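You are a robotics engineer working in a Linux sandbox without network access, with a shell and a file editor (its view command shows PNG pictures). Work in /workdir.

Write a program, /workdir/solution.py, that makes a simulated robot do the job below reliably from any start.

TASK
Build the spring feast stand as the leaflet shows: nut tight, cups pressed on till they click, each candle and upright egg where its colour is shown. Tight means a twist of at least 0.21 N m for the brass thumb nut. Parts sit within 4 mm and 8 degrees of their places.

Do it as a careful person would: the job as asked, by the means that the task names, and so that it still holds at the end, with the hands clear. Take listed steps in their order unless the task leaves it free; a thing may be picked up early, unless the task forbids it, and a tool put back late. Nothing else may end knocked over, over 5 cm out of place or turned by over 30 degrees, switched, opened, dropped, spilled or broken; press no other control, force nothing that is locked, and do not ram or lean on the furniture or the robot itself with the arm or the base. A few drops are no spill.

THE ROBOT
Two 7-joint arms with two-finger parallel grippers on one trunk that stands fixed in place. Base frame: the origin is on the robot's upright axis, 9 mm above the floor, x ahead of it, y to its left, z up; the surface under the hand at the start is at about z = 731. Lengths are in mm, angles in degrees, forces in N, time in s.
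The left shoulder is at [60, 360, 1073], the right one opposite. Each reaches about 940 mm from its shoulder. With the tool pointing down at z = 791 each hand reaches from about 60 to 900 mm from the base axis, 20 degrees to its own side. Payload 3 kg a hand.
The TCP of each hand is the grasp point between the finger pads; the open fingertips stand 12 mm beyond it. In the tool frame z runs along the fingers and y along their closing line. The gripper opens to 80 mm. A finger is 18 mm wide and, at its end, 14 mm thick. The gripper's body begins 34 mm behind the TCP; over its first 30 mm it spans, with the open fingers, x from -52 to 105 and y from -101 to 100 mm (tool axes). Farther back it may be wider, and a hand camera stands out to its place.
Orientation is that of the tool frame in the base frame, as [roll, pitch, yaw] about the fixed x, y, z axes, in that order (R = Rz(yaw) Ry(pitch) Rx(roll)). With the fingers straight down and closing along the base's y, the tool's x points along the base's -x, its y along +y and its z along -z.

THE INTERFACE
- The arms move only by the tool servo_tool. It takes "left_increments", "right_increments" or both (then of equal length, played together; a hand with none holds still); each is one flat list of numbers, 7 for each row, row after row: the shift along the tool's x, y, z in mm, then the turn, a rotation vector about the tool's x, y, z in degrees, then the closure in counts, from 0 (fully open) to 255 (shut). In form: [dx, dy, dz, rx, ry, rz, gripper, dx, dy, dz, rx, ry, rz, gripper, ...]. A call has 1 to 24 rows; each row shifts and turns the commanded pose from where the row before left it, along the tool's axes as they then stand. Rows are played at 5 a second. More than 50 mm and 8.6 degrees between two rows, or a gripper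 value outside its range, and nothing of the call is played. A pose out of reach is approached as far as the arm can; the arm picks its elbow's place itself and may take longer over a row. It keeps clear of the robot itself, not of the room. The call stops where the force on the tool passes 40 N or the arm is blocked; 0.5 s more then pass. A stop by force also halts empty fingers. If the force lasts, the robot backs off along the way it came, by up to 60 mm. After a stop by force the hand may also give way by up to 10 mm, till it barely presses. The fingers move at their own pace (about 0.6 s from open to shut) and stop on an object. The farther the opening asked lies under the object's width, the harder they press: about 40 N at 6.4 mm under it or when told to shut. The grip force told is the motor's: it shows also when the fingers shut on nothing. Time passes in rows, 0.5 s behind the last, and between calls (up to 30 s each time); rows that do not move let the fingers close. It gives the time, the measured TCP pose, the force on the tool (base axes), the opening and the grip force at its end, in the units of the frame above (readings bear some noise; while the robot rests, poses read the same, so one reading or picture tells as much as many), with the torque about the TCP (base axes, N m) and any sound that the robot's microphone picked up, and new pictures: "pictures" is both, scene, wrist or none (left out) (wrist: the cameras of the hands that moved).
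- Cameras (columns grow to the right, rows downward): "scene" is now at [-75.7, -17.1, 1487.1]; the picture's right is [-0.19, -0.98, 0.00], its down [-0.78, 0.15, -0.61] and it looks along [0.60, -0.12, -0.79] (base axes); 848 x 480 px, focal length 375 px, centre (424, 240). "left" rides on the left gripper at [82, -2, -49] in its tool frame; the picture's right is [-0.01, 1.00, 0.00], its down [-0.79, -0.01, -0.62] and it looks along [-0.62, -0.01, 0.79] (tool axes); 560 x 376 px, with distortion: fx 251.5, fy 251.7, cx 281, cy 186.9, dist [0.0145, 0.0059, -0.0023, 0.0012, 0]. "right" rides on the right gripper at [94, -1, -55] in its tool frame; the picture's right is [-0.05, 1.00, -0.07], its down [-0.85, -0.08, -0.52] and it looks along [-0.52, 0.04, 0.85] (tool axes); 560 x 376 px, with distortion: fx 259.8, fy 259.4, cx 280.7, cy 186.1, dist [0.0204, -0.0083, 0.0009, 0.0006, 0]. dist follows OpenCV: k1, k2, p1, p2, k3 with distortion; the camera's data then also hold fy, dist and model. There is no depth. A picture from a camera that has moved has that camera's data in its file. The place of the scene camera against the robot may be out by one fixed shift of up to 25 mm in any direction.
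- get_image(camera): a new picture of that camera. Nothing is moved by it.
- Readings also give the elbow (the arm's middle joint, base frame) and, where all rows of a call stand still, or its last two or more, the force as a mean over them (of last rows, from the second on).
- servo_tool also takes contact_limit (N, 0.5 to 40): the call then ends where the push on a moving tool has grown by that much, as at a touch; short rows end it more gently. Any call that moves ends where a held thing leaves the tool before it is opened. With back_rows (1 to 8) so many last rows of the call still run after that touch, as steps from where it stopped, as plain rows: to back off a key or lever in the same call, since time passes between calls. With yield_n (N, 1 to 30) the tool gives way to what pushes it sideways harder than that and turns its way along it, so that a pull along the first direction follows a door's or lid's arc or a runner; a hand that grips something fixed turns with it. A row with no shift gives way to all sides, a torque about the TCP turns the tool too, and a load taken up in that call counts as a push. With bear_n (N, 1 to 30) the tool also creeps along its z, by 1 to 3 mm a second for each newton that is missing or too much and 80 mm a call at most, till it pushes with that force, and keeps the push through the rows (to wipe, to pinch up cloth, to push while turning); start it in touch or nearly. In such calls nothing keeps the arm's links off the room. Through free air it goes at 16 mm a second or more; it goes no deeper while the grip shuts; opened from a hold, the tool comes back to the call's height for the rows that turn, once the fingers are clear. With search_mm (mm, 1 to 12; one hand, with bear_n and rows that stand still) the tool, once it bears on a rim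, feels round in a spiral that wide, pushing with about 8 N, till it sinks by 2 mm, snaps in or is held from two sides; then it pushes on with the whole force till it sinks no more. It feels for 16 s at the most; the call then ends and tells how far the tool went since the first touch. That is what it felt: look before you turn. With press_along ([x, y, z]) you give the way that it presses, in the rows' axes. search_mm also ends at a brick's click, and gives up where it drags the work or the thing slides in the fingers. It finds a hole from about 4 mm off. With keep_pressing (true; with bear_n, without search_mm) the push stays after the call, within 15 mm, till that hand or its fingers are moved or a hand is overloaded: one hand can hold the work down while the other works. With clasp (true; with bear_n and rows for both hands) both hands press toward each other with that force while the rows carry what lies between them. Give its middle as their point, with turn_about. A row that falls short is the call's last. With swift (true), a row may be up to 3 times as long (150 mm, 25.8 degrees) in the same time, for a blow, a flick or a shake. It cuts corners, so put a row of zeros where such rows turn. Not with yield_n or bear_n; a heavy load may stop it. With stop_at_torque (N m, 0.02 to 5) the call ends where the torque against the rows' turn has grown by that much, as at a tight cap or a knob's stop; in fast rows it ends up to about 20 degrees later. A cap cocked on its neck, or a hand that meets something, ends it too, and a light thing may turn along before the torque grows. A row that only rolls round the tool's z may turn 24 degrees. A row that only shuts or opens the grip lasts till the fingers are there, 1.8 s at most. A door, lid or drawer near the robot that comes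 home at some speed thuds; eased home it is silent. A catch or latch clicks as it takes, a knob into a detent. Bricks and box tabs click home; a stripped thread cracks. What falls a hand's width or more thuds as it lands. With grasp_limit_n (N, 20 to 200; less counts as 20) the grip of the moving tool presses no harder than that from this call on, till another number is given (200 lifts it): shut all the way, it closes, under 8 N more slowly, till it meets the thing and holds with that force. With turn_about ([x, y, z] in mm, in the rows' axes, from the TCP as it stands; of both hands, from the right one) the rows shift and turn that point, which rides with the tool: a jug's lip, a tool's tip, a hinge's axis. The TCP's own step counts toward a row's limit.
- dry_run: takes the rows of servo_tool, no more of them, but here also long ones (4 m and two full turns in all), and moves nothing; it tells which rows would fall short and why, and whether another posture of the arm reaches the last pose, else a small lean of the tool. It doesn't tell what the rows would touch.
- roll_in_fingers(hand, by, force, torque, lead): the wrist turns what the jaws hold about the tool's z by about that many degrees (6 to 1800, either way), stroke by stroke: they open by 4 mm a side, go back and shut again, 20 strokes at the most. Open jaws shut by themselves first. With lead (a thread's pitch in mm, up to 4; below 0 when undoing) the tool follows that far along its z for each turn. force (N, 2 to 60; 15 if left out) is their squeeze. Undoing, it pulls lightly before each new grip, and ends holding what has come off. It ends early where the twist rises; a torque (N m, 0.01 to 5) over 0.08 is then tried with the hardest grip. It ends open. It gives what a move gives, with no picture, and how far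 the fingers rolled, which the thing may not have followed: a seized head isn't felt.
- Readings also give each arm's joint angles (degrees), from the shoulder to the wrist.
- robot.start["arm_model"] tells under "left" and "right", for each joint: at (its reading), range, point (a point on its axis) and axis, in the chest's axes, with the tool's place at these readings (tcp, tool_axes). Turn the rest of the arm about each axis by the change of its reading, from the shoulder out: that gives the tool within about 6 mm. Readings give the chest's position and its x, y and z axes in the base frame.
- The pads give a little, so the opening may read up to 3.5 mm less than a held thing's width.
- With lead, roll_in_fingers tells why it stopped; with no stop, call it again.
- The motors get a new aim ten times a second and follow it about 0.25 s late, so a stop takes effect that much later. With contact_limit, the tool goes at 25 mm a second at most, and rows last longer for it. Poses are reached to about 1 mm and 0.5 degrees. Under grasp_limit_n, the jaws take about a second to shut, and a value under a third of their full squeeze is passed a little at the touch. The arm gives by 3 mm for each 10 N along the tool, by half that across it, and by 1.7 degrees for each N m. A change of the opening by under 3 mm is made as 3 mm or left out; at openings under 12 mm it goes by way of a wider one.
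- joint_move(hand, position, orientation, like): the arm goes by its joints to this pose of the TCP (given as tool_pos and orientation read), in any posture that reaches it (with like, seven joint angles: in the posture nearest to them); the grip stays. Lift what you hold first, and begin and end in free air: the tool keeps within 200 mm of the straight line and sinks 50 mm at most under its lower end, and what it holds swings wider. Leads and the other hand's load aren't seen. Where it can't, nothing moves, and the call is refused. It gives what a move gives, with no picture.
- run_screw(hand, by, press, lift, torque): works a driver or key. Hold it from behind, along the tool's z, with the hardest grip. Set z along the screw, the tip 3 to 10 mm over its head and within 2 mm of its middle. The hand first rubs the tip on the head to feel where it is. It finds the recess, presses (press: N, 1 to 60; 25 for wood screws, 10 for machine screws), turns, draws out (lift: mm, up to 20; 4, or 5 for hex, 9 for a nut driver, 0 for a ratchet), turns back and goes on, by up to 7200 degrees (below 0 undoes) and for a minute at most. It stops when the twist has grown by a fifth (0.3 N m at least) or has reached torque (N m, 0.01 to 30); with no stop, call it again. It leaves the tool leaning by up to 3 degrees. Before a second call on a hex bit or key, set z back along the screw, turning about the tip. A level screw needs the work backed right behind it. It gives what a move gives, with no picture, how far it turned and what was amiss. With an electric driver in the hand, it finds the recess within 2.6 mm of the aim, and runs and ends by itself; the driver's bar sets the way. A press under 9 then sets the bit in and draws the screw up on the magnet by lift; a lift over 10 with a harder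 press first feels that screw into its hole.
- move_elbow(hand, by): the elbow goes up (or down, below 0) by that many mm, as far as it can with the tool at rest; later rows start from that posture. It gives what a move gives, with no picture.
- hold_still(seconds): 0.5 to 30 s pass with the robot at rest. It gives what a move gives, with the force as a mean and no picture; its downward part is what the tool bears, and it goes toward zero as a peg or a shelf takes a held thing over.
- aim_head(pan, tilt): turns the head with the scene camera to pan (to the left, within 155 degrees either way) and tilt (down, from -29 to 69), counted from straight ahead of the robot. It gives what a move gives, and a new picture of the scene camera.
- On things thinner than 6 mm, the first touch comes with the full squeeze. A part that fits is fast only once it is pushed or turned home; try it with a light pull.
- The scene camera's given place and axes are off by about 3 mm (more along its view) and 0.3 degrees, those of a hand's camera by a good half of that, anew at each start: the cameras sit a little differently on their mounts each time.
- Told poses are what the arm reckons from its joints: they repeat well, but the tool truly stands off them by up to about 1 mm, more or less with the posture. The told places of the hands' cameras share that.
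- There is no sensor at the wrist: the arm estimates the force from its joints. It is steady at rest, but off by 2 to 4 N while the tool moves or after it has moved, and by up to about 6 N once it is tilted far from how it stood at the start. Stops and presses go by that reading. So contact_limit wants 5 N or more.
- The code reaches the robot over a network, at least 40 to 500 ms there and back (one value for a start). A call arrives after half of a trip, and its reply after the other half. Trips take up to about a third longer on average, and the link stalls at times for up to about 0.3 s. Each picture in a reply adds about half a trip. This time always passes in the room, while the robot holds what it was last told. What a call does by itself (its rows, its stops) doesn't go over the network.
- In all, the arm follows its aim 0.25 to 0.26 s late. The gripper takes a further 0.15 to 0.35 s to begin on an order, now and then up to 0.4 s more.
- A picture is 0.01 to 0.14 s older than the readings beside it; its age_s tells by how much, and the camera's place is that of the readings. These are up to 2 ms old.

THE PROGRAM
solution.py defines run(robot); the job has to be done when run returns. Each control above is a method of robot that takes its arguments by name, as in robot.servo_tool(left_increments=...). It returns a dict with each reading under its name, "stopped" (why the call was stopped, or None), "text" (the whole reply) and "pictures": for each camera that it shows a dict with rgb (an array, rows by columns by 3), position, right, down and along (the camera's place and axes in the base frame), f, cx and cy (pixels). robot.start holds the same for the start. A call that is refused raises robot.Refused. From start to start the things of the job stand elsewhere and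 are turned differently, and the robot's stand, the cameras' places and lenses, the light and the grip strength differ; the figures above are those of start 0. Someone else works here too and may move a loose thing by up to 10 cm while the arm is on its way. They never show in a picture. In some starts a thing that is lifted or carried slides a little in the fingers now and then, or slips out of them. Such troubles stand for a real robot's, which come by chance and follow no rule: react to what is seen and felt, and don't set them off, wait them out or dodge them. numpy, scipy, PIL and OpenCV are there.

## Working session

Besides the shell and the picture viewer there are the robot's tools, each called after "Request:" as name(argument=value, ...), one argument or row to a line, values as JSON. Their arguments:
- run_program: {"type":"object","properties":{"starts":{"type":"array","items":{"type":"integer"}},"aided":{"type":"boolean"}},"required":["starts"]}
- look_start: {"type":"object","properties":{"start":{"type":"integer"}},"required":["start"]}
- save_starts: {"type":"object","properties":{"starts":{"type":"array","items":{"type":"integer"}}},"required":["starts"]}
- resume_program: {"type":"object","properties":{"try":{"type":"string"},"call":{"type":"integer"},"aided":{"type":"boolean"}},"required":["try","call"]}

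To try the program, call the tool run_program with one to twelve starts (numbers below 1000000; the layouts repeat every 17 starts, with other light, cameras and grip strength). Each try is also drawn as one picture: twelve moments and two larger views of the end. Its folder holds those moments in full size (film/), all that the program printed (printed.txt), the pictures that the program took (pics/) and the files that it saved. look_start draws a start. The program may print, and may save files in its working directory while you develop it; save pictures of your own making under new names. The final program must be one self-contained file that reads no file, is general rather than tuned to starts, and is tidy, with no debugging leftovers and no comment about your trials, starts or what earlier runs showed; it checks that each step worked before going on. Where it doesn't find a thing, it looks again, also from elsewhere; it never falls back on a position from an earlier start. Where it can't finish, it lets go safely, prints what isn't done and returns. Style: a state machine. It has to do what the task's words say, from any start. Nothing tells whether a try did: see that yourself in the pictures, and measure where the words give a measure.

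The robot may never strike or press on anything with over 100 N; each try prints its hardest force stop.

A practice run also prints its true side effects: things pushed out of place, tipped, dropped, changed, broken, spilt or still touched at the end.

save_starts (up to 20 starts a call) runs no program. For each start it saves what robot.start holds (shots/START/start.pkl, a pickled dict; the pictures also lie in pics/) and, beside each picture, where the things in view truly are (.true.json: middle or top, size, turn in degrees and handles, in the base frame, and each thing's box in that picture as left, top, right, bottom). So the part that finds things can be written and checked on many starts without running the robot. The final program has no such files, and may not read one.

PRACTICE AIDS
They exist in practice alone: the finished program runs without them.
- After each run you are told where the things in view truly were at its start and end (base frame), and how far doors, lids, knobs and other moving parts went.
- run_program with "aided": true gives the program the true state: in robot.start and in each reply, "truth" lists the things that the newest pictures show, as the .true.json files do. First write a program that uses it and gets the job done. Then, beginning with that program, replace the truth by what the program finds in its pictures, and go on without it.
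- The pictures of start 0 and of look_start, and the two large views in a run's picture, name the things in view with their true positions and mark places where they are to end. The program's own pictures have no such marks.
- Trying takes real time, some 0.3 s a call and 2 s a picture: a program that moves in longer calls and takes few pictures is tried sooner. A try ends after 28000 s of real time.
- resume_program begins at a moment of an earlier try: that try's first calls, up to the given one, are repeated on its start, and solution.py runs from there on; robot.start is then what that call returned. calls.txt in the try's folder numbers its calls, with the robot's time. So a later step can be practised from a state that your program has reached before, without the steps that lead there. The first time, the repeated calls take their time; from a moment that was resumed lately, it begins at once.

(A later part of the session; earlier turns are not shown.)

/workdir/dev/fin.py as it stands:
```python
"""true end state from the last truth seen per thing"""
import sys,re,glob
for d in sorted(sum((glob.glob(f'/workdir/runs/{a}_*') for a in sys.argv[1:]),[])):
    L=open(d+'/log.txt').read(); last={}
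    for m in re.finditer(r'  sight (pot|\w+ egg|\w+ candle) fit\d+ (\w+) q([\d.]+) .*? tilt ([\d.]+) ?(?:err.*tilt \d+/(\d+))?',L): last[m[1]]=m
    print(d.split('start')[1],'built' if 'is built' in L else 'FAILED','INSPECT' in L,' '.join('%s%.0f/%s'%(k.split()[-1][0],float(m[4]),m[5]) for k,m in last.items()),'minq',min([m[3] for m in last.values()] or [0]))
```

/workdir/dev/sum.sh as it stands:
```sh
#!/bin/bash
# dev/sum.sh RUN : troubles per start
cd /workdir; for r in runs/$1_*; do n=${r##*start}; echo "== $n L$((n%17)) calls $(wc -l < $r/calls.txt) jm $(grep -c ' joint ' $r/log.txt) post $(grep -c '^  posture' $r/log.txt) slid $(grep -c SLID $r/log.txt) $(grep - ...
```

Request:
run_program(
  starts=[102,103,104,106,110,111,113,115,116,117],
)

```text
start 102: the program ran to its end; ended at 1912 s after 824 calls; force stops 0; side effects: none; picture: runs/041_start102/film.png
truly, at the start (base frame, mm): copper feast stand middle [446.0, -135.0, 795.0], turned -78.0 degrees; walnut hub block middle [372.0, 144.0, 749.0], turned -91.0 degrees; copper top dish middle [398.0, 239.0, 753.0], turned -64.0 degrees; ribboned wheat pot middle [400.0, 58.0, 783.0], turned -112.0 degrees; brass candle arm middle [719.0, 219.0, 744.0], turned 77.0 degrees; red feast candle middle [502.0, -433.0, 781.0], turned -96.0 degrees; red wooden egg middle [232.0, -415.0, 756.0], turned 89.0 degrees; brass candle arm middle [592.0, 84.0, 752.0], turned -151.0 degrees; blue feast candle middle [521.0, -397.0, 781.0], turned -153.0 degrees; blue wooden egg middle [416.0, -495.0, 767.0], turned 162.0 degrees; brass candle arm middle [595.0, 203.0, 756.0], turned 83.0 degrees; green feast candle middle [497.0, -524.0, 781.0], turned 23.0 degrees; green wooden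 egg middle [426.0, -429.0, 767.0], turned 81.0 degrees; brass candle arm middle [597.0, 2.0, 749.0], turned -13.0 degrees; yellow feast candle middle [516.0, -558.0, 781.0], turned 126.0 degrees; yellow wooden egg middle [506.0, -341.0, 765.0], turned -114.0 degrees
truly, at the end (base frame, mm): copper feast stand middle [452.0, -134.0, 795.0], turned -90.0 degrees; walnut hub block middle [452.0, -134.0, 824.0], turned 0.0 degrees; copper top dish middle [452.0, -134.0, 848.0], turned -64.0 degrees; ribboned wheat pot middle [452.0, -136.0, 891.0], turned -121.0 degrees; brass candle arm middle [394.0, -135.0, 832.0], turned -180.0 degrees; red feast candle middle [453.0, -230.0, 897.0], turned -22.0 degrees; red wooden egg middle [512.0, -74.0, 763.0], turned 92.0 degrees; brass candle arm middle [510.0, -134.0, 833.0], turned 0.0 degrees; blue feast candle middle [548.0, -134.0, 897.0], turned -174.0 degrees; blue wooden egg middle [392.0, -75.0, 763.0], turned 137.0 degrees; brass candle arm middle [452.0, -76.0, 833.0], turned 90.0 degrees; green feast candle middle [452.0, -39.0, 897.0], turned 79.0 degrees; green wooden egg middle [392.0, -195.0, 763.0], turned 120.0 degrees; brass candle arm middle [452.0, -192.0, 833.0], turned -90.0 degrees; yellow feast candle middle [355.0, -136.0, 896.0], turned -127.0 degrees; yellow wooden egg middle [512.0, -194.0, 763.0], turned 171.0 degrees
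The feast stand is built.

start 103: the program ran to its end; ended at 1800 s after 845 calls; force stops 0; side effects: none; picture: runs/041_start103/film.png
truly, at the start (base frame, mm): copper feast stand middle [475.0, 21.0, 796.0], turned -100.0 degrees; walnut hub block middle [396.0, 315.0, 752.0], turned 70.0 degrees; copper top dish middle [381.0, 419.0, 756.0], turned -121.0 degrees; ribboned wheat pot middle [632.0, 126.0, 761.0], turned -176.0 degrees; brass candle arm middle [718.0, 237.0, 748.0], turned 172.0 degrees; red feast candle middle [545.0, -380.0, 783.0], turned 81.0 degrees; red wooden egg middle [490.0, -485.0, 759.0], turned 120.0 degrees; brass candle arm middle [798.0, 311.0, 748.0], turned 160.0 degrees; blue feast candle middle [538.0, -241.0, 783.0], turned -26.0 degrees; blue wooden egg middle [466.0, -283.0, 769.0], turned -35.0 degrees; brass candle arm middle [498.0, 504.0, 749.0], turned 93.0 degrees; green feast candle middle [541.0, -280.0, 783.0], turned 118.0 degrees; green wooden egg middle [504.0, -190.0, 767.0], turned -53.0 degrees; brass candle arm middle [315.0, 349.0, 748.0], turned 99.0 degrees; yellow feast candle middle [536.0, -441.0, 783.0], turned 33.0 degrees; yellow wooden egg middle [459.0, -346.0, 769.0], turned 87.0 degrees
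truly, at the end (base frame, mm): copper feast stand middle [474.0, 21.0, 796.0], turned -101.0 degrees; walnut hub block middle [474.0, 21.0, 824.0], turned 80.0 degrees; copper top dish middle [475.0, 21.0, 846.0], turned 150.0 degrees; ribboned wheat pot middle [473.0, 21.0, 888.0], turned 159.0 degrees; brass candle arm middle [464.0, -34.0, 831.0], turned -100.0 degrees; red feast candle middle [458.0, -70.0, 892.0], turned 107.0 degrees; red wooden egg middle [541.0, 67.0, 766.0], turned 32.0 degrees; brass candle arm middle [484.0, 76.0, 831.0], turned 80.0 degrees; blue feast candle middle [565.0, 5.0, 892.0], turned -58.0 degrees; blue wooden egg middle [428.0, 88.0, 766.0], turned -77.0 degrees; brass candle arm middle [419.0, 30.0, 831.0], turned 170.0 degrees; green feast candle middle [490.0, 112.0, 892.0], turned 145.0 degrees; green wooden egg middle [407.0, -25.0, 766.0], turned -10.0 degrees; brass candle arm middle [529.0, 11.0, 831.0], turned -10.0 degrees; yellow feast candle middle [383.0, 37.0, 892.0], turned 68.0 degrees; yellow wooden egg middle [520.0, -46.0, 765.0], turned 86.0 degrees
The feast stand is built.

start 104: the program ran to its end; ended at 1760 s after 828 calls; force stops 0; side effects: none; picture: runs/041_start104/film.png
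truly, at the start (base frame, mm): copper feast stand middle [519.0, -10.0, 795.0], turned -90.0 degrees; walnut hub block middle [417.0, 282.0, 749.0], turned -161.0 degrees; copper top dish middle [446.0, 374.0, 753.0], turned 61.0 degrees; ribboned wheat pot middle [799.0, 404.0, 758.0], turned -86.0 degrees; brass candle arm middle [644.0, 215.0, 753.0], turned 22.0 degrees; red feast candle middle [568.0, -370.0, 781.0], turned -32.0 degrees; red wooden egg middle [637.0, -487.0, 756.0], turned -126.0 degrees; brass candle arm middle [488.0, 222.0, 753.0], turned -39.0 degrees; blue feast candle middle [581.0, -300.0, 781.0], turned -168.0 degrees; blue wooden egg middle [510.0, -277.0, 767.0], turned 132.0 degrees; brass candle arm middle [614.0, 477.0, 744.0], turned 1.0 degrees; green feast candle middle [600.0, -415.0, 781.0], turned 44.0 degrees; green wooden egg middle [497.0, -342.0, 767.0], turned 172.0 degrees; brass candle arm middle [531.0, 185.0, 753.0], turned 171.0 degrees; yellow feast candle middle [615.0, -230.0, 781.0], turned -90.0 degrees; yellow wooden egg middle [472.0, -219.0, 765.0], turned -143.0 degrees
truly, at the end (base frame, mm): copper feast stand middle [517.0, -10.0, 795.0], turned -90.0 degrees; walnut hub block middle [517.0, -10.0, 824.0], turned -91.0 degrees; copper top dish middle [518.0, -10.0, 847.0], turned 47.0 degrees; ribboned wheat pot middle [516.0, -10.0, 891.0], turned 65.0 degrees; brass candle arm middle [459.0, -9.0, 832.0], turned 179.0 degrees; red feast candle middle [516.0, -106.0, 895.0], turned -18.0 degrees; red wooden egg middle [577.0, 50.0, 763.0], turned -103.0 degrees; brass candle arm middle [517.0, -68.0, 832.0], turned -91.0 degrees; blue feast candle middle [613.0, -11.0, 895.0], turned -144.0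 degrees; blue wooden egg middle [458.0, 51.0, 763.0], turned 177.0 degrees; brass candle arm middle [575.0, -11.0, 832.0], turned -1.0 degrees; green feast candle middle [519.0, 87.0, 895.0], turned 80.0 degrees; green wooden egg middle [457.0, -69.0, 763.0], turned 164.0 degrees; brass candle arm middle [518.0, 48.0, 832.0], turned 89.0 degrees; yellow feast candle middle [421.0, -8.0, 895.0], turned -72.0 degrees; yellow wooden egg middle [576.0, -70.0, 763.0], turned -156.0 degrees
The feast stand is built.

start 106: the program ran to its end; ended at 1602 s after 808 calls; force stops 0; side effects: none; picture: runs/041_start106/film.png
truly, at the start (base frame, mm): copper feast stand middle [577.0, -88.0, 799.0], turned -82.0 degrees; walnut hub block middle [476.0, 154.0, 753.0], turned -157.0 degrees; copper top dish middle [462.0, 257.0, 757.0], turned 126.0 degrees; ribboned wheat pot middle [443.0, 383.0, 777.0], turned 20.0 degrees; brass candle arm middle [567.0, 275.0, 757.0], turned 46.0 degrees; red feast candle middle [627.0, -389.0, 785.0], turned -14.0 degrees; red wooden egg middle [575.0, -562.0, 760.0], turned -104.0 degrees; brass candle arm middle [540.0, 97.0, 756.0], turned 84.0 degrees; blue feast candle middle [625.0, -512.0, 785.0], turned 159.0 degrees; blue wooden egg middle [476.0, -609.0, 760.0], turned 67.0 degrees; brass candle arm middle [607.0, 408.0, 748.0], turned 50.0 degrees; green feast candle middle [647.0, -305.0, 785.0], turned 141.0 degrees; green wooden egg middle [557.0, -438.0, 771.0], turned -112.0 degrees; brass candle arm middle [605.0, 228.0, 757.0], turned -15.0 degrees; yellow feast candle middle [653.0, -456.0, 785.0], turned 2.0 degrees; yellow wooden egg middle [556.0, -372.0, 770.0], turned -29.0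 degrees
truly, at the end (base frame, mm): copper feast stand middle [575.0, -87.0, 799.0], turned -82.0 degrees; walnut hub block middle [575.0, -87.0, 827.0], turned -81.0 degrees; copper top dish middle [575.0, -87.0, 850.0], turned 117.0 degrees; ribboned wheat pot middle [575.0, -87.0, 893.0], turned -15.0 degrees; brass candle arm middle [567.0, -31.0, 835.0], turned 99.0 degrees; red feast candle middle [589.0, -182.0, 898.0], turned -3.0 degrees; red wooden egg middle [625.0, -20.0, 767.0], turned 177.0 degrees; brass candle arm middle [518.0, -96.0, 835.0], turned -171.0 degrees; blue feast candle middle [670.0, -73.0, 898.0], turned 180.0 degrees; blue wooden egg middle [508.0, -38.0, 767.0], turned 92.0 degrees; brass candle arm middle [632.0, -79.0, 835.0], turned 9.0 degrees; green feast candle middle [561.0, 7.0, 898.0], turned 159.0 degrees; green wooden egg middle [525.0, -155.0, 767.0], turned -43.0 degrees; yellow feast candle middle [481.0, -101.0, 898.0], turned 33.0 degrees; yellow wooden egg middle [642.0, -137.0, 767.0], turned -48.0 degrees; brass candle cup middle [482.0, -101.0, 860.0], turned 9.0 degrees
The feast stand is built.

start 110: the program ran to its end; ended at 1545 s after 734 calls; force stops 0; side effects: none; picture: runs/041_start110/film.png
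truly, at the start (base frame, mm): copper feast stand middle [447.0, -52.0, 808.0], turned -82.0 degrees; walnut hub block middle [341.0, 252.0, 762.0], turned -99.0 degrees; copper top dish middle [381.0, 345.0, 766.0], turned 97.0 degrees; ribboned wheat pot middle [389.0, 172.0, 796.0], turned 34.0 degrees; brass candle arm middle [621.0, 271.0, 757.0], turned -109.0 degrees; red feast candle middle [515.0, -477.0, 794.0], turned -67.0 degrees; red wooden egg middle [436.0, -325.0, 780.0], turned 98.0 degrees; brass candle arm middle [511.0, 152.0, 766.0], turned -166.0 degrees; yellow feast candle middle [549.0, -380.0, 794.0], turned -159.0 degrees; yellow wooden egg middle [435.0, -392.0, 780.0], turned -32.0 degrees; brass candle arm middle [425.0, 461.0, 757.0], turned -142.0 degrees; green feast candle middle [530.0, -327.0, 794.0], turned -164.0 degrees; green wooden egg middle [368.0, -453.0, 778.0], turned -157.0 degrees; brass candle arm middle [531.0, 393.0, 764.0], turned -95.0 degrees; blue feast candle middle [516.0, -246.0, 794.0], turned 2.0 degrees; blue wooden egg middle [255.0, 20.0, 769.0], turned 105.0 degrees
truly, at the end (base frame, mm): copper feast stand middle [420.0, -53.0, 808.0], turned -82.0 degrees; walnut hub block middle [420.0, -53.0, 837.0], turned -172.0 degrees; copper top dish middle [421.0, -53.0, 861.0], turned 28.0 degrees; ribboned wheat pot middle [420.0, -54.0, 904.0], turned 21.0 degrees; brass candle arm middle [362.0, -62.0, 845.0], turned -172.0 degrees; red feast candle middle [435.0, -148.0, 910.0], turned -45.0 degrees; red wooden egg middle [471.0, 15.0, 776.0], turned 94.0 degrees; yellow wooden egg middle [352.0, -3.0, 776.0], turned 6.0 degrees; brass candle arm middle [428.0, -111.0, 846.0], turned -82.0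 degrees; green wooden egg middle [370.0, -122.0, 776.0], turned -128.0 degrees; brass candle arm middle [411.0, 4.0, 846.0], turned 98.0 degrees; blue wooden egg middle [488.0, -104.0, 776.0], turned 142.0 degrees; brass candle cup middle [434.0, -147.0, 872.0], turned -125.0 degrees; brass candle cup middle [406.0, 41.0, 872.0], turned -137.0 degrees; brass candle cup middle [326.0, -67.0, 871.0], turned 35.0 degrees; brass parts board middle [434.0, 260.0, 758.0], turned -93.0 degrees
The feast stand is built.

start 111: the program ran to its end; ended at 1381 s after 746 calls; force stops 0; side effects: none; picture: runs/041_start111/film.png
truly, at the start (base frame, mm): copper feast stand middle [540.0, -142.0, 800.0], turned -82.0 degrees; walnut hub block middle [441.0, 178.0, 757.0], turned 76.0 degrees; copper top dish middle [489.0, 277.0, 760.0], turned -125.0 degrees; ribboned wheat pot middle [503.0, 63.0, 788.0], turned 0.0 degrees; brass candle arm middle [713.0, -23.0, 752.0], turned -66.0 degrees; red feast candle middle [595.0, -382.0, 787.0], turned 43.0 degrees; red wooden egg middle [398.0, -570.0, 763.0], turned -136.0 degrees; brass candle arm middle [674.0, 57.0, 745.0], turned -171.0 degrees; blue feast candle middle [602.0, -346.0, 787.0], turned 162.0 degrees; blue wooden egg middle [679.0, -366.0, 763.0], turned -85.0 degrees; brass candle arm middle [815.0, 235.0, 752.0], turned 135.0 degrees; green feast candle middle [556.0, -476.0, 787.0], turned 65.0 degrees; green wooden egg middle [504.0, -392.0, 773.0], turned -124.0 degrees; brass candle arm middle [365.0, 27.0, 752.0], turned -89.0 degrees; yellow feast candle middle [542.0, -540.0, 787.0], turned 32.0 degrees; yellow wooden egg middle [492.0, -454.0, 773.0], turned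 121.0 degrees
truly, at the end (base frame, mm): copper feast stand middle [540.0, -142.0, 800.0], turned -82.0 degrees; walnut hub block middle [540.0, -142.0, 827.0], turned 98.0 degrees; copper top dish middle [539.0, -142.0, 849.0], turned -126.0 degrees; ribboned wheat pot middle [540.0, -141.0, 890.0], turned -10.0 degrees; red feast candle middle [552.0, -232.0, 894.0], turned 52.0 degrees; red wooden egg middle [588.0, -78.0, 770.0], turned -105.0 degrees; brass candle arm middle [533.0, -88.0, 835.0], turned 98.0 degrees; blue feast candle middle [630.0, -129.0, 894.0], turned 128.0 degrees; blue wooden egg middle [476.0, -94.0, 770.0], turned -43.0 degrees; brass candle arm middle [486.0, -150.0, 834.0], turned -172.0 degrees; green feast candle middle [528.0, -53.0, 895.0], turned 90.0 degrees; green wooden egg middle [493.0, -206.0, 770.0], turned -175.0 degrees; brass candle arm middle [548.0, -196.0, 834.0], turned -82.0 degrees; yellow feast candle middle [450.0, -155.0, 894.0], turned 62.0 degrees; yellow wooden egg middle [604.0, -189.0, 770.0], turned -163.0 degrees; brass candle cup middle [452.0, -155.0, 858.0], turned -56.0 degrees
The feast stand is built.

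start 113: the program ran to its end; ended at 1760 s after 810 calls; force stops 0; side effects: none; picture: runs/041_start113/film.png
truly, at the start (base frame, mm): copper feast stand middle [550.0, 81.0, 807.0], turned -96.0 degrees; walnut hub block middle [401.0, 346.0, 760.0], turned -154.0 degrees; copper top dish middle [424.0, 444.0, 764.0], turned -86.0 degrees; ribboned wheat pot middle [342.0, 172.0, 785.0], turned -89.0 degrees; brass candle arm middle [656.0, 518.0, 755.0], turned 114.0 degrees; red feast candle middle [648.0, -358.0, 793.0], turned -57.0 degrees; red wooden egg middle [749.0, -363.0, 767.0], turned -149.0 degrees; brass candle arm middle [688.0, 190.0, 755.0], turned -79.0 degrees; blue feast candle middle [628.0, -269.0, 793.0], turned 3.0 degrees; blue wooden egg middle [518.0, -90.0, 776.0], turned -115.0 degrees; brass candle arm middle [346.0, 564.0, 755.0], turned 32.0 degrees; green feast candle middle [656.0, -128.0, 793.0], turned 93.0 degrees; green wooden egg middle [558.0, -191.0, 779.0], turned -155.0 degrees; brass candle arm middle [411.0, 269.0, 763.0], turned 69.0 degrees; yellow feast candle middle [650.0, -224.0, 793.0], turned 49.0 degrees; yellow wooden egg middle [555.0, -259.0, 779.0], turned 158.0 degrees
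truly, at the end (base frame, mm): copper feast stand middle [550.0, 81.0, 807.0], turned -96.0 degrees; walnut hub block middle [551.0, 81.0, 836.0], turned -95.0 degrees; copper top dish middle [551.0, 81.0, 860.0], turned -148.0 degrees; ribboned wheat pot middle [550.0, 81.0, 904.0], turned -84.0 degrees; brass candle arm middle [492.0, 86.0, 845.0], turned 175.0 degrees; red feast candle middle [542.0, -17.0, 909.0], turned -31.0 degrees; red wooden egg middle [617.0, 136.0, 775.0], turned -116.0 degrees; brass candle arm middle [556.0, 140.0, 845.0], turned 85.0 degrees; blue feast candle middle [647.0, 71.0, 910.0], turned 4.0 degrees; blue wooden egg middle [496.0, 148.0, 775.0], turned -162.0 degrees; brass candle arm middle [609.0, 75.0, 845.0], turned -5.0 degrees; green feast candle middle [560.0, 179.0, 909.0], turned 108.0 degrees; green wooden egg middle [484.0, 26.0, 775.0], turned -93.0 degrees; brass candle arm middle [545.0, 22.0, 845.0], turned -95.0 degrees; yellow feast candle middle [453.0, 90.0, 909.0], turned 69.0 degrees; yellow wooden egg middle [605.0, 15.0, 775.0], turned 124.0 degrees
The feast stand is built.

start 115: the program ran to its end; ended at 1610 s after 801 calls; force stops 0; side effects: none; picture: runs/041_start115/film.png
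truly, at the start (base frame, mm): copper feast stand middle [551.0, -120.0, 810.0], turned -97.0 degrees; walnut hub block middle [422.0, 200.0, 763.0], turned -163.0 degrees; copper top dish middle [475.0, 324.0, 767.0], turned 132.0 degrees; ribboned wheat pot middle [370.0, -64.0, 788.0], turned -4.0 degrees; brass candle arm middle [681.0, 213.0, 767.0], turned -105.0 degrees; red feast candle middle [616.0, -425.0, 796.0], turned 131.0 degrees; red wooden egg middle [490.0, -609.0, 770.0], turned 119.0 degrees; brass candle arm middle [626.0, 391.0, 758.0], turned 174.0 degrees; blue feast candle middle [589.0, -363.0, 796.0], turned -13.0 degrees; blue wooden egg middle [308.0, -497.0, 770.0], turned 33.0 degrees; brass candle arm middle [625.0, 252.0, 767.0], turned -148.0 degrees; green feast candle middle [578.0, -522.0, 796.0], turned 35.0 degrees; green wooden egg middle [503.0, -388.0, 781.0], turned 123.0 degrees; brass candle arm middle [547.0, 141.0, 767.0], turned 113.0 degrees; yellow feast candle middle [594.0, -314.0, 796.0], turned -29.0 degrees; yellow wooden egg middle [508.0, -456.0, 781.0], turned -45.0 degrees
truly, at the end (base frame, mm): copper feast stand middle [551.0, -118.0, 810.0], turned -97.0 degrees; walnut hub block middle [551.0, -118.0, 839.0], turned 174.0 degrees; copper top dish middle [550.0, -118.0, 864.0], turned 118.0 degrees; ribboned wheat pot middle [551.0, -117.0, 908.0], turned 0.0 degrees; red feast candle middle [541.0, -216.0, 913.0], turned -175.0 degrees; red wooden egg middle [619.0, -65.0, 777.0], turned 136.0 degrees; brass candle arm middle [545.0, -177.0, 848.0], turned -96.0 degrees; blue feast candle middle [649.0, -128.0, 913.0], turned -41.0 degrees; blue wooden egg middle [498.0, -50.0, 777.0], turned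 128.0 degrees; brass candle arm middle [557.0, -59.0, 848.0], turned 84.0 degrees; green feast candle middle [563.0, -21.0, 914.0], turned 60.0 degrees; green wooden egg middle [483.0, -171.0, 777.0], turned 108.0 degrees; brass candle arm middle [492.0, -112.0, 848.0], turned 174.0 degrees; yellow feast candle middle [454.0, -108.0, 913.0], turned -125.0 degrees; yellow wooden egg middle [604.0, -186.0, 777.0], turned -62.0 degrees; brass candle cup middle [562.0, -22.0, 875.0], turned 27.0 degrees
The feast stand is built.

start 116: the program ran to its end; ended at 1305 s after 673 calls; force stops 0; side effects: none; picture: runs/041_start116/film.png
truly, at the start (base frame, mm): copper feast stand middle [484.0, 116.0, 805.0], turned -101.0 degrees; walnut hub block middle [332.0, 377.0, 761.0], turned -143.0 degrees; copper top dish middle [336.0, 493.0, 764.0], turned 137.0 degrees; ribboned wheat pot middle [311.0, 204.0, 784.0], turned 153.0 degrees; brass candle arm middle [639.0, 581.0, 756.0], turned -52.0 degrees; red feast candle middle [568.0, -120.0, 791.0], turned -159.0 degrees; red wooden egg middle [700.0, -263.0, 767.0], turned -56.0 degrees; brass candle arm middle [479.0, 265.0, 756.0], turned -172.0 degrees; yellow feast candle middle [611.0, -224.0, 791.0], turned -17.0 degrees; yellow wooden egg middle [525.0, -248.0, 778.0], turned -35.0 degrees; brass candle arm middle [397.0, 627.0, 756.0], turned -91.0 degrees; green feast candle middle [611.0, -273.0, 791.0], turned -154.0 degrees; green wooden egg middle [508.0, -187.0, 777.0], turned 9.0 degrees; brass candle arm middle [394.0, 338.0, 765.0], turned -2.0 degrees; blue feast candle middle [579.0, -173.0, 791.0], turned 125.0 degrees; blue wooden egg middle [725.0, -198.0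, 767.0], turned 172.0 degrees
truly, at the end (base frame, mm): copper feast stand middle [486.0, 116.0, 805.0], turned -101.0 degrees; walnut hub block middle [486.0, 116.0, 832.0], turned -101.0 degrees; copper top dish middle [485.0, 116.0, 854.0], turned 134.0 degrees; ribboned wheat pot middle [486.0, 115.0, 896.0], turned 154.0 degrees; brass candle arm middle [540.0, 105.0, 840.0], turned -11.0 degrees; red feast candle middle [469.0, 25.0, 900.0], turned -145.0 degrees; red wooden egg middle [552.0, 161.0, 774.0], turned 95.0 degrees; brass candle arm middle [432.0, 126.0, 840.0], turned 169.0 degrees; yellow feast candle middle [576.0, 99.0, 900.0], turned -49.0 degrees; yellow wooden egg middle [440.0, 182.0, 774.0], turned 95.0 degrees; brass candle arm middle [496.0, 170.0, 840.0], turned 79.0 degrees; green feast candle middle [503.0, 206.0, 900.0], turned -132.0 degrees; green wooden egg middle [419.0, 70.0, 774.0], turned 37.0 degrees; brass candle arm middle [476.0, 61.0, 840.0], turned -101.0 degrees; blue feast candle middle [396.0, 133.0, 900.0], turned -180.0 degrees; blue wooden egg middle [531.0, 49.0, 774.0], turned -179.0 degrees
The feast stand is built.

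start 117: the program ran to its end; ended at 1555 s after 786 calls; force stops 0; side effects: none; picture: runs/041_start117/film.png
truly, at the start (base frame, mm): copper feast stand middle [485.0, 140.0, 801.0], turned -87.0 degrees; walnut hub block middle [377.0, 385.0, 757.0], turned 129.0 degrees; copper top dish middle [398.0, 481.0, 761.0], turned 30.0 degrees; brass candle arm middle [562.0, 486.0, 761.0], turned -37.0 degrees; red feast candle middle [595.0, -148.0, 788.0], turned 88.0 degrees; red wooden egg middle [702.0, -241.0, 764.0], turned 179.0 degrees; brass candle arm middle [462.0, 630.0, 753.0], turned 134.0 degrees; blue feast candle middle [598.0, -190.0, 788.0], turned -48.0 degrees; blue wooden egg middle [305.0, 127.0, 764.0], turned -1.0 degrees; brass candle arm middle [724.0, 447.0, 753.0], turned 34.0 degrees; green feast candle middle [607.0, -317.0, 788.0], turned 114.0 degrees; green wooden egg middle [509.0, -197.0, 774.0], turned -112.0 degrees; brass candle arm middle [643.0, 220.0, 753.0], turned 87.0 degrees; yellow feast candle middle [598.0, -233.0, 788.0], turned -5.0 degrees; yellow wooden egg middle [514.0, -260.0, 774.0], turned 129.0 degrees; brass thumb nut middle [319.0, 275.0, 750.0], turned 85.0 degrees
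truly, at the end (base frame, mm): copper feast stand middle [451.0, 80.0, 801.0], turned -88.0 degrees; walnut hub block middle [451.0, 80.0, 828.0], turned 1.0 degrees; copper top dish middle [452.0, 80.0, 851.0], turned 24.0 degrees; ribboned wheat pot middle [451.0, 80.0, 892.0], turned -143.0 degrees; brass candle arm middle [507.0, 81.0, 836.0], turned 1.0 degrees; red feast candle middle [454.0, -12.0, 897.0], turned 95.0 degrees; red wooden egg middle [506.0, 139.0, 770.0], turned -131.0 degrees; brass candle arm middle [453.0, 24.0, 836.0], turned -89.0 degrees; blue feast candle middle [544.0, 82.0, 897.0], turned -79.0 degrees; blue wooden egg middle [392.0, 135.0, 770.0], turned 13.0 degrees; brass candle arm middle [396.0, 78.0, 836.0], turned -179.0 degrees; green feast candle middle [450.0, 172.0, 897.0], turned 141.0 degrees; green wooden egg middle [396.0, 21.0, 770.0], turned -112.0 degrees; brass candle arm middle [450.0, 135.0, 836.0], turned 91.0 degrees; yellow feast candle middle [360.0, 77.0, 897.0], turned 20.0 degrees; yellow wooden egg middle [510.0, 25.0, 770.0], turned 100.0 degrees
The feast stand is built.
```

```bash
cd /workdir; dev/sum.sh 041; python3 dev/fin.py 041; grep -c "roll_.*twist" runs/041_*/log.txt
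```

```text
== 102 L0 calls 824 jm 1 post 0 slid 0    twist top 862.00 over seat -1.04  
4 read_leaflet (start): the leaflet's colours are unclear
1 locate (yellow egg): the part is not where it was
1 locate (yellow egg): the part can't be made out
2 locate (yellow candle): the part can't be made out
== 103 L1 calls 845 jm 3 post 0 slid 1  2 HAND_OVER 1 PUSH 3 SET_ASIDE    twist top 859.90 over seat -0.58  
== 104 L2 calls 828 jm 6 post 0 slid 0  1 HAND_OVER 1 SET_ASIDE    twist top 861.40 over seat 0.74  
1 pick (arm): the arm slipped out of the fingers
2 locate (arm): the part is not where it was
1 locate (nut): the part is not where it was
1 The blue candle sits askew, and is set anew.
1 locate (yellow candle): the part can't be made out
== 106 L4 calls 808 jm 3 post 0 slid 1  1 SET_ASIDE    twist top 864.10 over seat -0.10  
1 The blue candle sits askew, and is set anew.
== 110 L8 calls 734 jm 1 post 0 slid 1  2 SET_ASIDE    twist top 874.90 over seat -0.66  
1 read_leaflet (start): the stand is not where it was
== 111 L9 calls 746 jm 2 post 1 slid 0  1 HAND_OVER    twist top 862.00 over seat -1.20  
== 113 L11 calls 810 jm 2 post 0 slid 0    twist top 874.40 over seat -0.88  
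1 align (arm): there is no room to put the part down
1 pick (cup): the part is not where it was
1 locate (cup): the part is not where it was
1 align (cup): the cup slipped out of the fingers
1 pick (cup): the cup slipped out of the fingers
== 115 L13 calls 801 jm 1 post 0 slid 0    twist top 878.40 over seat -0.56  
2 locate (yellow egg): the part is not where it was
2 locate (yellow candle): the part can't be made out
1 locate (yellow candle): the part is not where it was
2 locate (yellow candle): the part can't be made out
== 116 L14 calls 673 jm 0 post 1 slid 0    twist top 868.20 over seat 0.21  
== 117 L15 calls 786 jm 0 post 0 slid 0  3 SET_ASIDE    twist top 864.40 over seat -0.60  
1 read_leaflet (start): the stand is not where it was
2 align (arm): there is no room to put the part down
102 built True e1/None e1/None e2/None e2/None p0/None c2/None c2/None c2/None c2/None minq 0.61
103 built True e1/None e1/None e0/None e3/None p0/None c2/None c2/None c2/None c2/None minq 0.62
104 built True e2/None e1/None e1/None e2/None p0/None c2/None c2/None c2/None c2/None minq 0.64
106 built True e2/None e2/None e1/None e2/None p0/None c2/None c2/None c2/None c2/None minq 0.75
110 built True e0/None e5/None e3/None e3/None p0/None c2/None c2/None c2/None c2/None minq 0.69
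111 built True e5/None e2/None e2/None e9/None p0/None c3/None c2/None c3/None c2/None minq 0.67
113 built True e1/None e2/None e1/None e1/None p0/None c2/None c2/None c2/None c3/None minq 0.79
115 built True e1/None e4/None e3/None e3/None p0/None c3/None c2/None c2/None c3/None minq 0.59
116 built True e1/None e4/None e0/None e1/None p0/None c2/None c2/None c2/None c2/None minq 0.76
117 built True e2/None e2/None e1/None e3/None p0/None c2/None c2/None c2/None c2/None minq 0.71
runs/041_start102/log.txt:1
runs/041_start103/log.txt:0
runs/041_start104/log.txt:1
runs/041_start106/log.txt:1
runs/041_start110/log.txt:1
runs/041_start111/log.txt:1
runs/041_start113/log.txt:1
runs/041_start115/log.txt:1
runs/041_start116/log.txt:1
runs/041_start117/log.txt:1
```

View /workdir/runs/041_start110/film.png

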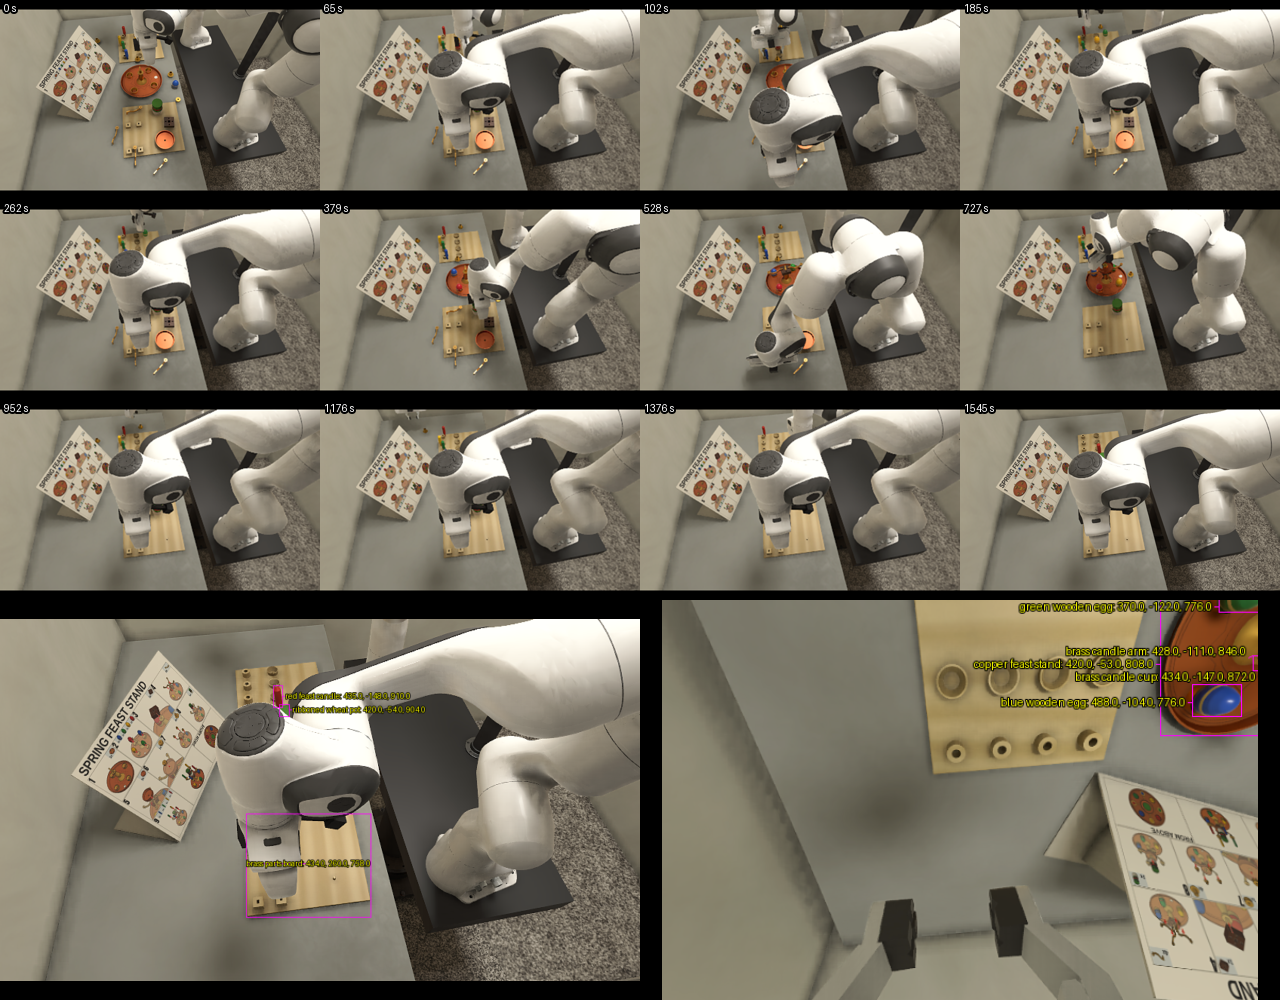

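```bash
cd /workdir; grep "sight .* egg" runs/041_start111/log.txt; echo; grep -n "sight .* egg" runs/041_start110/log.txt; echo; sed -n '/^READ_LEAFLET/,/^CHOOSE/p' runs/041_start102/log.txt | cut -c1-150 | head -50; cat dev/lib.py | head -70; cat dev/pv.py
```

```text
  sight red egg fit6 True q0.82 off (-0.4 -1.4 -0.2) ideal (-0.4 -1.4 -0.2) tilt 3.3 
  sight blue egg fit10 True q0.86 off (-0.3 -2.3 -0.1) ideal (-0.3 -2.3 -0.1) tilt 3.8 
  sight green egg fit14 True q0.84 off (0.2 -0.8 -0.4) ideal (0.2 -0.8 -0.4) tilt 2.3 
  sight yellow egg fit18 True q0.70 off (-1.3 1.8 -0.5) ideal (-1.3 1.8 -0.5) tilt 3.8 
  sight red egg fit106 True q0.82 off (1.2 -2.9 -0.9) ideal (1.2 -2.9 -0.9) tilt 4.7 
  sight blue egg fit108 True q0.88 off (-0.2 -0.9 -1.1) ideal (-0.2 -0.9 -1.1) tilt 2.3 
  sight green egg fit110 True q0.87 off (0.4 -0.6 -0.2) ideal (0.4 -0.6 -0.2) tilt 2.0 
  sight yellow egg fit112 True q0.67 off (-0.3 3.3 0.8) ideal (-0.3 3.3 0.8) tilt 8.9 

102:  sight red egg fit13 True q0.86 off (-0.7 1.6 -0.4) ideal (-0.7 1.6 -0.4) tilt 2.8 
143:  sight yellow egg fit17 True q0.68 off (1.1 -1.9 -0.1) ideal (1.1 -1.9 -0.1) tilt 4.2 
185:  sight green egg fit21 True q0.86 off (-0.7 0.8 -0.4) ideal (-0.7 0.8 -0.4) tilt 2.3 
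227:  sight blue egg fit25 True q0.86 off (0.4 -0.1 -1.1) ideal (0.4 -0.1 -1.1) tilt 0.1 
1060:  sight red egg fit114 True q0.85 off (0.2 -0.5 -0.9) ideal (0.2 -0.5 -0.9) tilt 0.4 
1071:  sight yellow egg fit116 True q0.69 off (0.9 -2.7 -0.4) ideal (0.9 -2.7 -0.4) tilt 5.3 
1082:  sight green egg fit118 True q0.90 off (-1.0 1.2 -0.1) ideal (-1.0 1.2 -0.1) tilt 3.1 
1096:  sight blue egg fit120 True q0.88 off (-1.4 -1.2 -0.1) ideal (-1.4 -1.2 -0.1) tilt 2.6 

READ_LEAFLET  #20 t162
   #21 l servo 4 (479.9 294.2 1062.5) F(0 -0 -2) M 0.08 w 80.0 j3 -13 j7 13 
   #22 r servo 10 (712.4 -326.0 887.0) F(1 1 -1) M 0.04 w 80.0 j3 -1 j7 2 
   #23 pic
  fit0 r34 [23] d (2.7 -0.5 2.2) rot (-0.9 0.4 0.0) sup 0.57 len 314
  fit1 r34 [23] d (2.7 -0.5 2.2) rot (-0.9 0.4 0.0) sup 0.57 len 314
!! read_leaflet (start): the leaflet's colours are unclear
RECOVER  #23 t186
   #24 r servo 1 (712.4 -325.8 887.0) F(1 1 -1) M 0.04 w 80.0 j3 -1 j7 2 
   #25 r servo 19 contac=18.0 (711.9 -325.8 932.2) F(1 0 -1) M -0.1 w 80.0 j3 -1 j7 3 
READ_LEAFLET  #25 t191
   #26 l servo 5 (480.2 394.3 1063.3) F(0 -1 -2) M 0.13 w 80.0 j3 -20 j7 3 
   #27 r servo 3 (714.2 -324.2 887.4) F(0 0 -2) M -0.05 w 80.0 j3 -1 j7 3 
   #28 pic
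  fit2 r34 [28] d (2.6 -0.4 2.0) rot (-1.0 0.4 0.0) sup 0.56 len 316
  fit3 r34 [28] d (2.6 -0.4 2.0) rot (-1.0 0.4 0.0) sup 0.56 len 316
!! read_leaflet (start): the leaflet's colours are unclear
RECOVER  #28 t196
   #29 r servo 1 (713.9 -324.2 887.6) F(0 0 -2) M -0.05 w 80.0 j3 -1 j7 3 
   #30 r servo 19 contac=18.0 (713.5 -324.0 933.0) F(0 1 -2) M -0.08 w 80.0 j3 -1 j7 3 
READ_LEAFLET  #30 t200
   #31 r servo 4 (668.7 -324.9 863.4) F(2 1 -2) M 0.12 w 80.0 j3 -0 j7 3 
   #32 pic
  fit4 r34 [32] d (2.6 -1.1 2.7) rot (-0.7 0.3 0.0) sup 0.60 len 305
  fit5 r34 [32] d (2.6 -1.1 2.7) rot (-0.7 0.3 0.0) sup 0.60 len 305
!! read_leaflet (start): the leaflet's colours are unclear
RECOVER  #32 t204
   #33 r servo 1 (668.8 -324.8 863.5) F(2 0 -2) M 0.12 w 80.0 j3 -0 j7 3 
   #34 r servo 11 (480.5 -599.1 1064.6) F(1 1 -2) M -0.07 w 80.0 j3 -15 j7 -27 
READ_LEAFLET  #34 t207
   #35 r servo 11 (707.6 -324.5 922.7) F(0 -0 -1) M 0.0 w 80.0 j3 -2 j7 6 
   #36 pic
  fit6 r34 [36] d (2.9 -0.5 2.4) rot (-1.0 0.3 0.0) sup 0.56 len 337
  fit7 r34 [36] d (2.9 -0.5 2.4) rot (-1.0 0.3 0.0) sup 0.56 len 337
!! read_leaflet (start): the leaflet's colours are unclear
RECOVER  #36 t211
   #37 r servo 1 (707.8 -324.9 922.8) F(1 -1 -1) M 0.0 w 80.0 j3 -2 j7 6 
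   #38 r servo 10 (435.2 -206.9 1033.0) F(2 1 -1) M -0.04 w 80.0 j3 9 j7 -11 
   #39 pic
   #40 r servo 16 (351.8 -17.5 999.5) F(0 0 -1) M -0.05 w 80.0 j3 36 j7 95 
   #41 pic
   #42 r servo 16 (489.5 -47.4 1024.3) F(2 1 -2) M 0.04 w 80.0 j3 17 j7 8 
   #43 pic
  fit8 r137 [39, 41, 43] d (0.0 0.3 0.0) rot (-0.0 -0.0 0.2) sup 0.78 len 4360
READ_LEAFLET  #43 t242
   #44 r servo 9 (714.7 -213.9 887.3) F(1 2 0) M -0.06 w 80.0 j3 4 j7 14 
   #45 pic
  fit9 r34 [45] d (0.8 -0.0 2.2) rot (-0.7 0.4 0.0) sup 0.65 len 311
  fit10 r34 [45] d (0.8 -0.0 2.2) rot (-0.7 0.4 0.0) sup 0.65 len 311
   #46 r servo 9 (435.1 -205.7 921.1) F(2 -1 -0) M 0.03 w 80.0 j3 12 j7 -10 
"""exec all of src/ into this namespace + offline helpers"""
import glob, json, pickle, sys, time, os
for _f in sorted(glob.glob('/workdir/src/*.py')): exec(compile(open(_f).read(),_f,'exec'))
np.set_printoptions(precision=2,suppress=True,linewidth=200)
def picture(f):
    d=json.load(open(f[:-4]+'.json')); d['rgb']=cv2.imread(f)[...,::-1].copy(); return d
def loadview(f,gain=Tone()):
    d=picture(f); return View(d,camera_pose(d),gain)
def overlay(view,things,others=(),size=300,full=False):
    """crop around things with expected edges drawn (green found / red not); flipped upright"""
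    uv=np.vstack([view.project(p(s.vertices)) for s,p in things]).clip(0,view.size)
    c=(uv.min(0)+uv.max(0))/2; h=max((uv.max(0)-uv.min(0)).max()*0.65,15)
    W=H=size
    if full: c=view.size/2; h=c[0]; H=int(size*view.size[1]/view.size[0])
    k=size/(2*h); M=np.array([[-k,0,W/2+k*c[0]],[0,-k,H/2+k*c[1]]])
    im=cv2.warpAffine(np.clip(view.raw*np.float32(view.tone.gain),0,255).astype(np.uint8)[...,::-1],M,(W,H),flags=cv2.INTER_CUBIC)
    for s,p in things:
        P,n,col=expected_edges(view,s,p,[o for o in others if tuple(o)[1] is not p])
        if not len(P): continue
        u=view.project(P); off,cl=find_edges(view,u,n,col,2)
        for q,o,c_ in zip(u@M[:,:2].T+M[:,2],off,cl):
            x,y=int(round(q[0])),int(round(q[1]))
            if 0<=x<W and 0<=y<H: im[y:y+1+(k>3),x:x+1+(k>3)]=(0,255,0) if abs(o)<1 and c_>0.3 else (255,0,255)
    return im
def sheet(ims,cols,f='v/a.png'):
    h=max(i.shape[0] for i in ims); w=max(i.shape[1] for i in ims)
    M=np.zeros((-(-len(ims)//cols)*h,cols*w,3),np.uint8)
    for k,i in enumerate(ims): M[k//cols*h:k//cols*h+i.shape[0],k%cols*w:k%cols*w+i.shape[1]]=i
    cv2.imwrite(f,M)
def label(im,t):
    cv2.putText(im,t,(3,12),0,0.42,(0,0,0),3); cv2.putText(im,t,(3,12),0,0.42,(255,255,255),1); return im
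def survey(n):
    """hands, [(hand,view)], truth for a stored survey"""
    f=sorted(glob.glob(f'/workdir/runs/*_start{n}/survey.pkl'))
    if f: st,pics,truth=pickle.load(open(f[-1],'rb'))
    else:
        st=pickle.load(open(f'/workdir/shots/{n}/start.pkl','rb')); truth=pickle.load(open(f'/workdir/runs/004_start{n}/truth.pkl','rb'))
        pics=[(h,picture(g)) for h in('left','right') for g in sorted(glob.glob(f'/workdir/runs/004_start{n}/pics/*{h}.png'))[1:]]
    H={h:Hand(h,None,st) for h in('left','right')}
    for h in H.values(): h.calibrate([p for k,p in pics if k==h.name]); h.tone=measure_tone([h.view(p) for k,p in pics if k==h.name])
    return H,[H[k].view(p) for k,p in pics],truth
class _Un(pickle.Unpickler):
    def persistent_load(s,n): return globals()[n]
def unp(f): return _Un(open(f,'rb')).load()
def revive(v,run):
    v.raw=cv2.imread(picfile(run,v.n))[...,::-1].copy(); return v
def picfile(run,n):
    import re
    ns=[int(x) for x in re.findall(r'#(\d+) pic',open(f'/workdir/runs/{run}/log.txt').read())]
    fs=sorted((f for f in glob.glob(f'/workdir/runs/{run}/pics/*.png') if '/000_' not in f),key=lambda f:int(os.path.basename(f).split('_')[0]))
    return fs[ns.index(n)-len(ns)]
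def fits(run):
    F=unp(f'/workdir/runs/{run}/fits.pkl')
    for f in F:
        for v in f[2]:
            if v.n: revive(v,run)
    return F
def runview(run,n,B):
    f=picfile(run,n); p=picture(f); h=[h for h in B.hands if h.name in f][0]
    tool=camera_pose(p)@h.told_mount.inverse; v=View(p,tool@h.mount,h.tone); v.n=n; return v
def state(run,n):
    run=run.replace('s','_start') if '_' not in run else run
    fs=[f for f in sorted(glob.glob(f'/workdir/runs/{run}/state*.pkl')) if int(os.path.basename(f)[5:9])>=n]
    B=unp(fs[0]); B.file=fs[0]; rd=B.hands[0].readings
    for h in B.hands:
        f=sorted(glob.glob('/workdir/runs/*_'+run.split('_')[-1]+f'/pics/000_{h.name}.png'))[0]; h.lens=picture(f); h.readings=rd
    B.hands[0].other,B.hands[1].other=B.hands[::-1]
    B.__dict__.setdefault('slant',0.0); B.__dict__.setdefault('bumps',[]); B.__dict__.setdefault('tried',[]); [h.__dict__.setdefault('parked',()) for h in B.hands]; B.scene.__dict__.setdefault('jolted',False); return B
def topmap(scene,c,half=250,size=500,extra=()):
    im=np.full((size,size,3),255,np.uint8); k=size/2/half
"""pv.py SIZE COLS run:n[:crop] ... -> v/a.png (upright)"""
import sys; sys.path.insert(0,'/workdir/dev')
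from lib import *
size,cols=int(sys.argv[1]),int(sys.argv[2]); ims=[]
for a in sys.argv[3:]:
    r,n,*c=a.split(':'); r=r.replace('s','_start') if '_' not in r else r
    im=cv2.imread(picfile(r,int(n)))[::-1,::-1]
    if c: x0,y0,x1,y1=map(int,c[0].split(',')); im=im[y0:y1,x0:x1]
    ims.append(label(cv2.resize(im,None,fx=size/im.shape[1],fy=size/im.shape[1],interpolation=cv2.INTER_CUBIC),a))
sheet(ims,cols)
```

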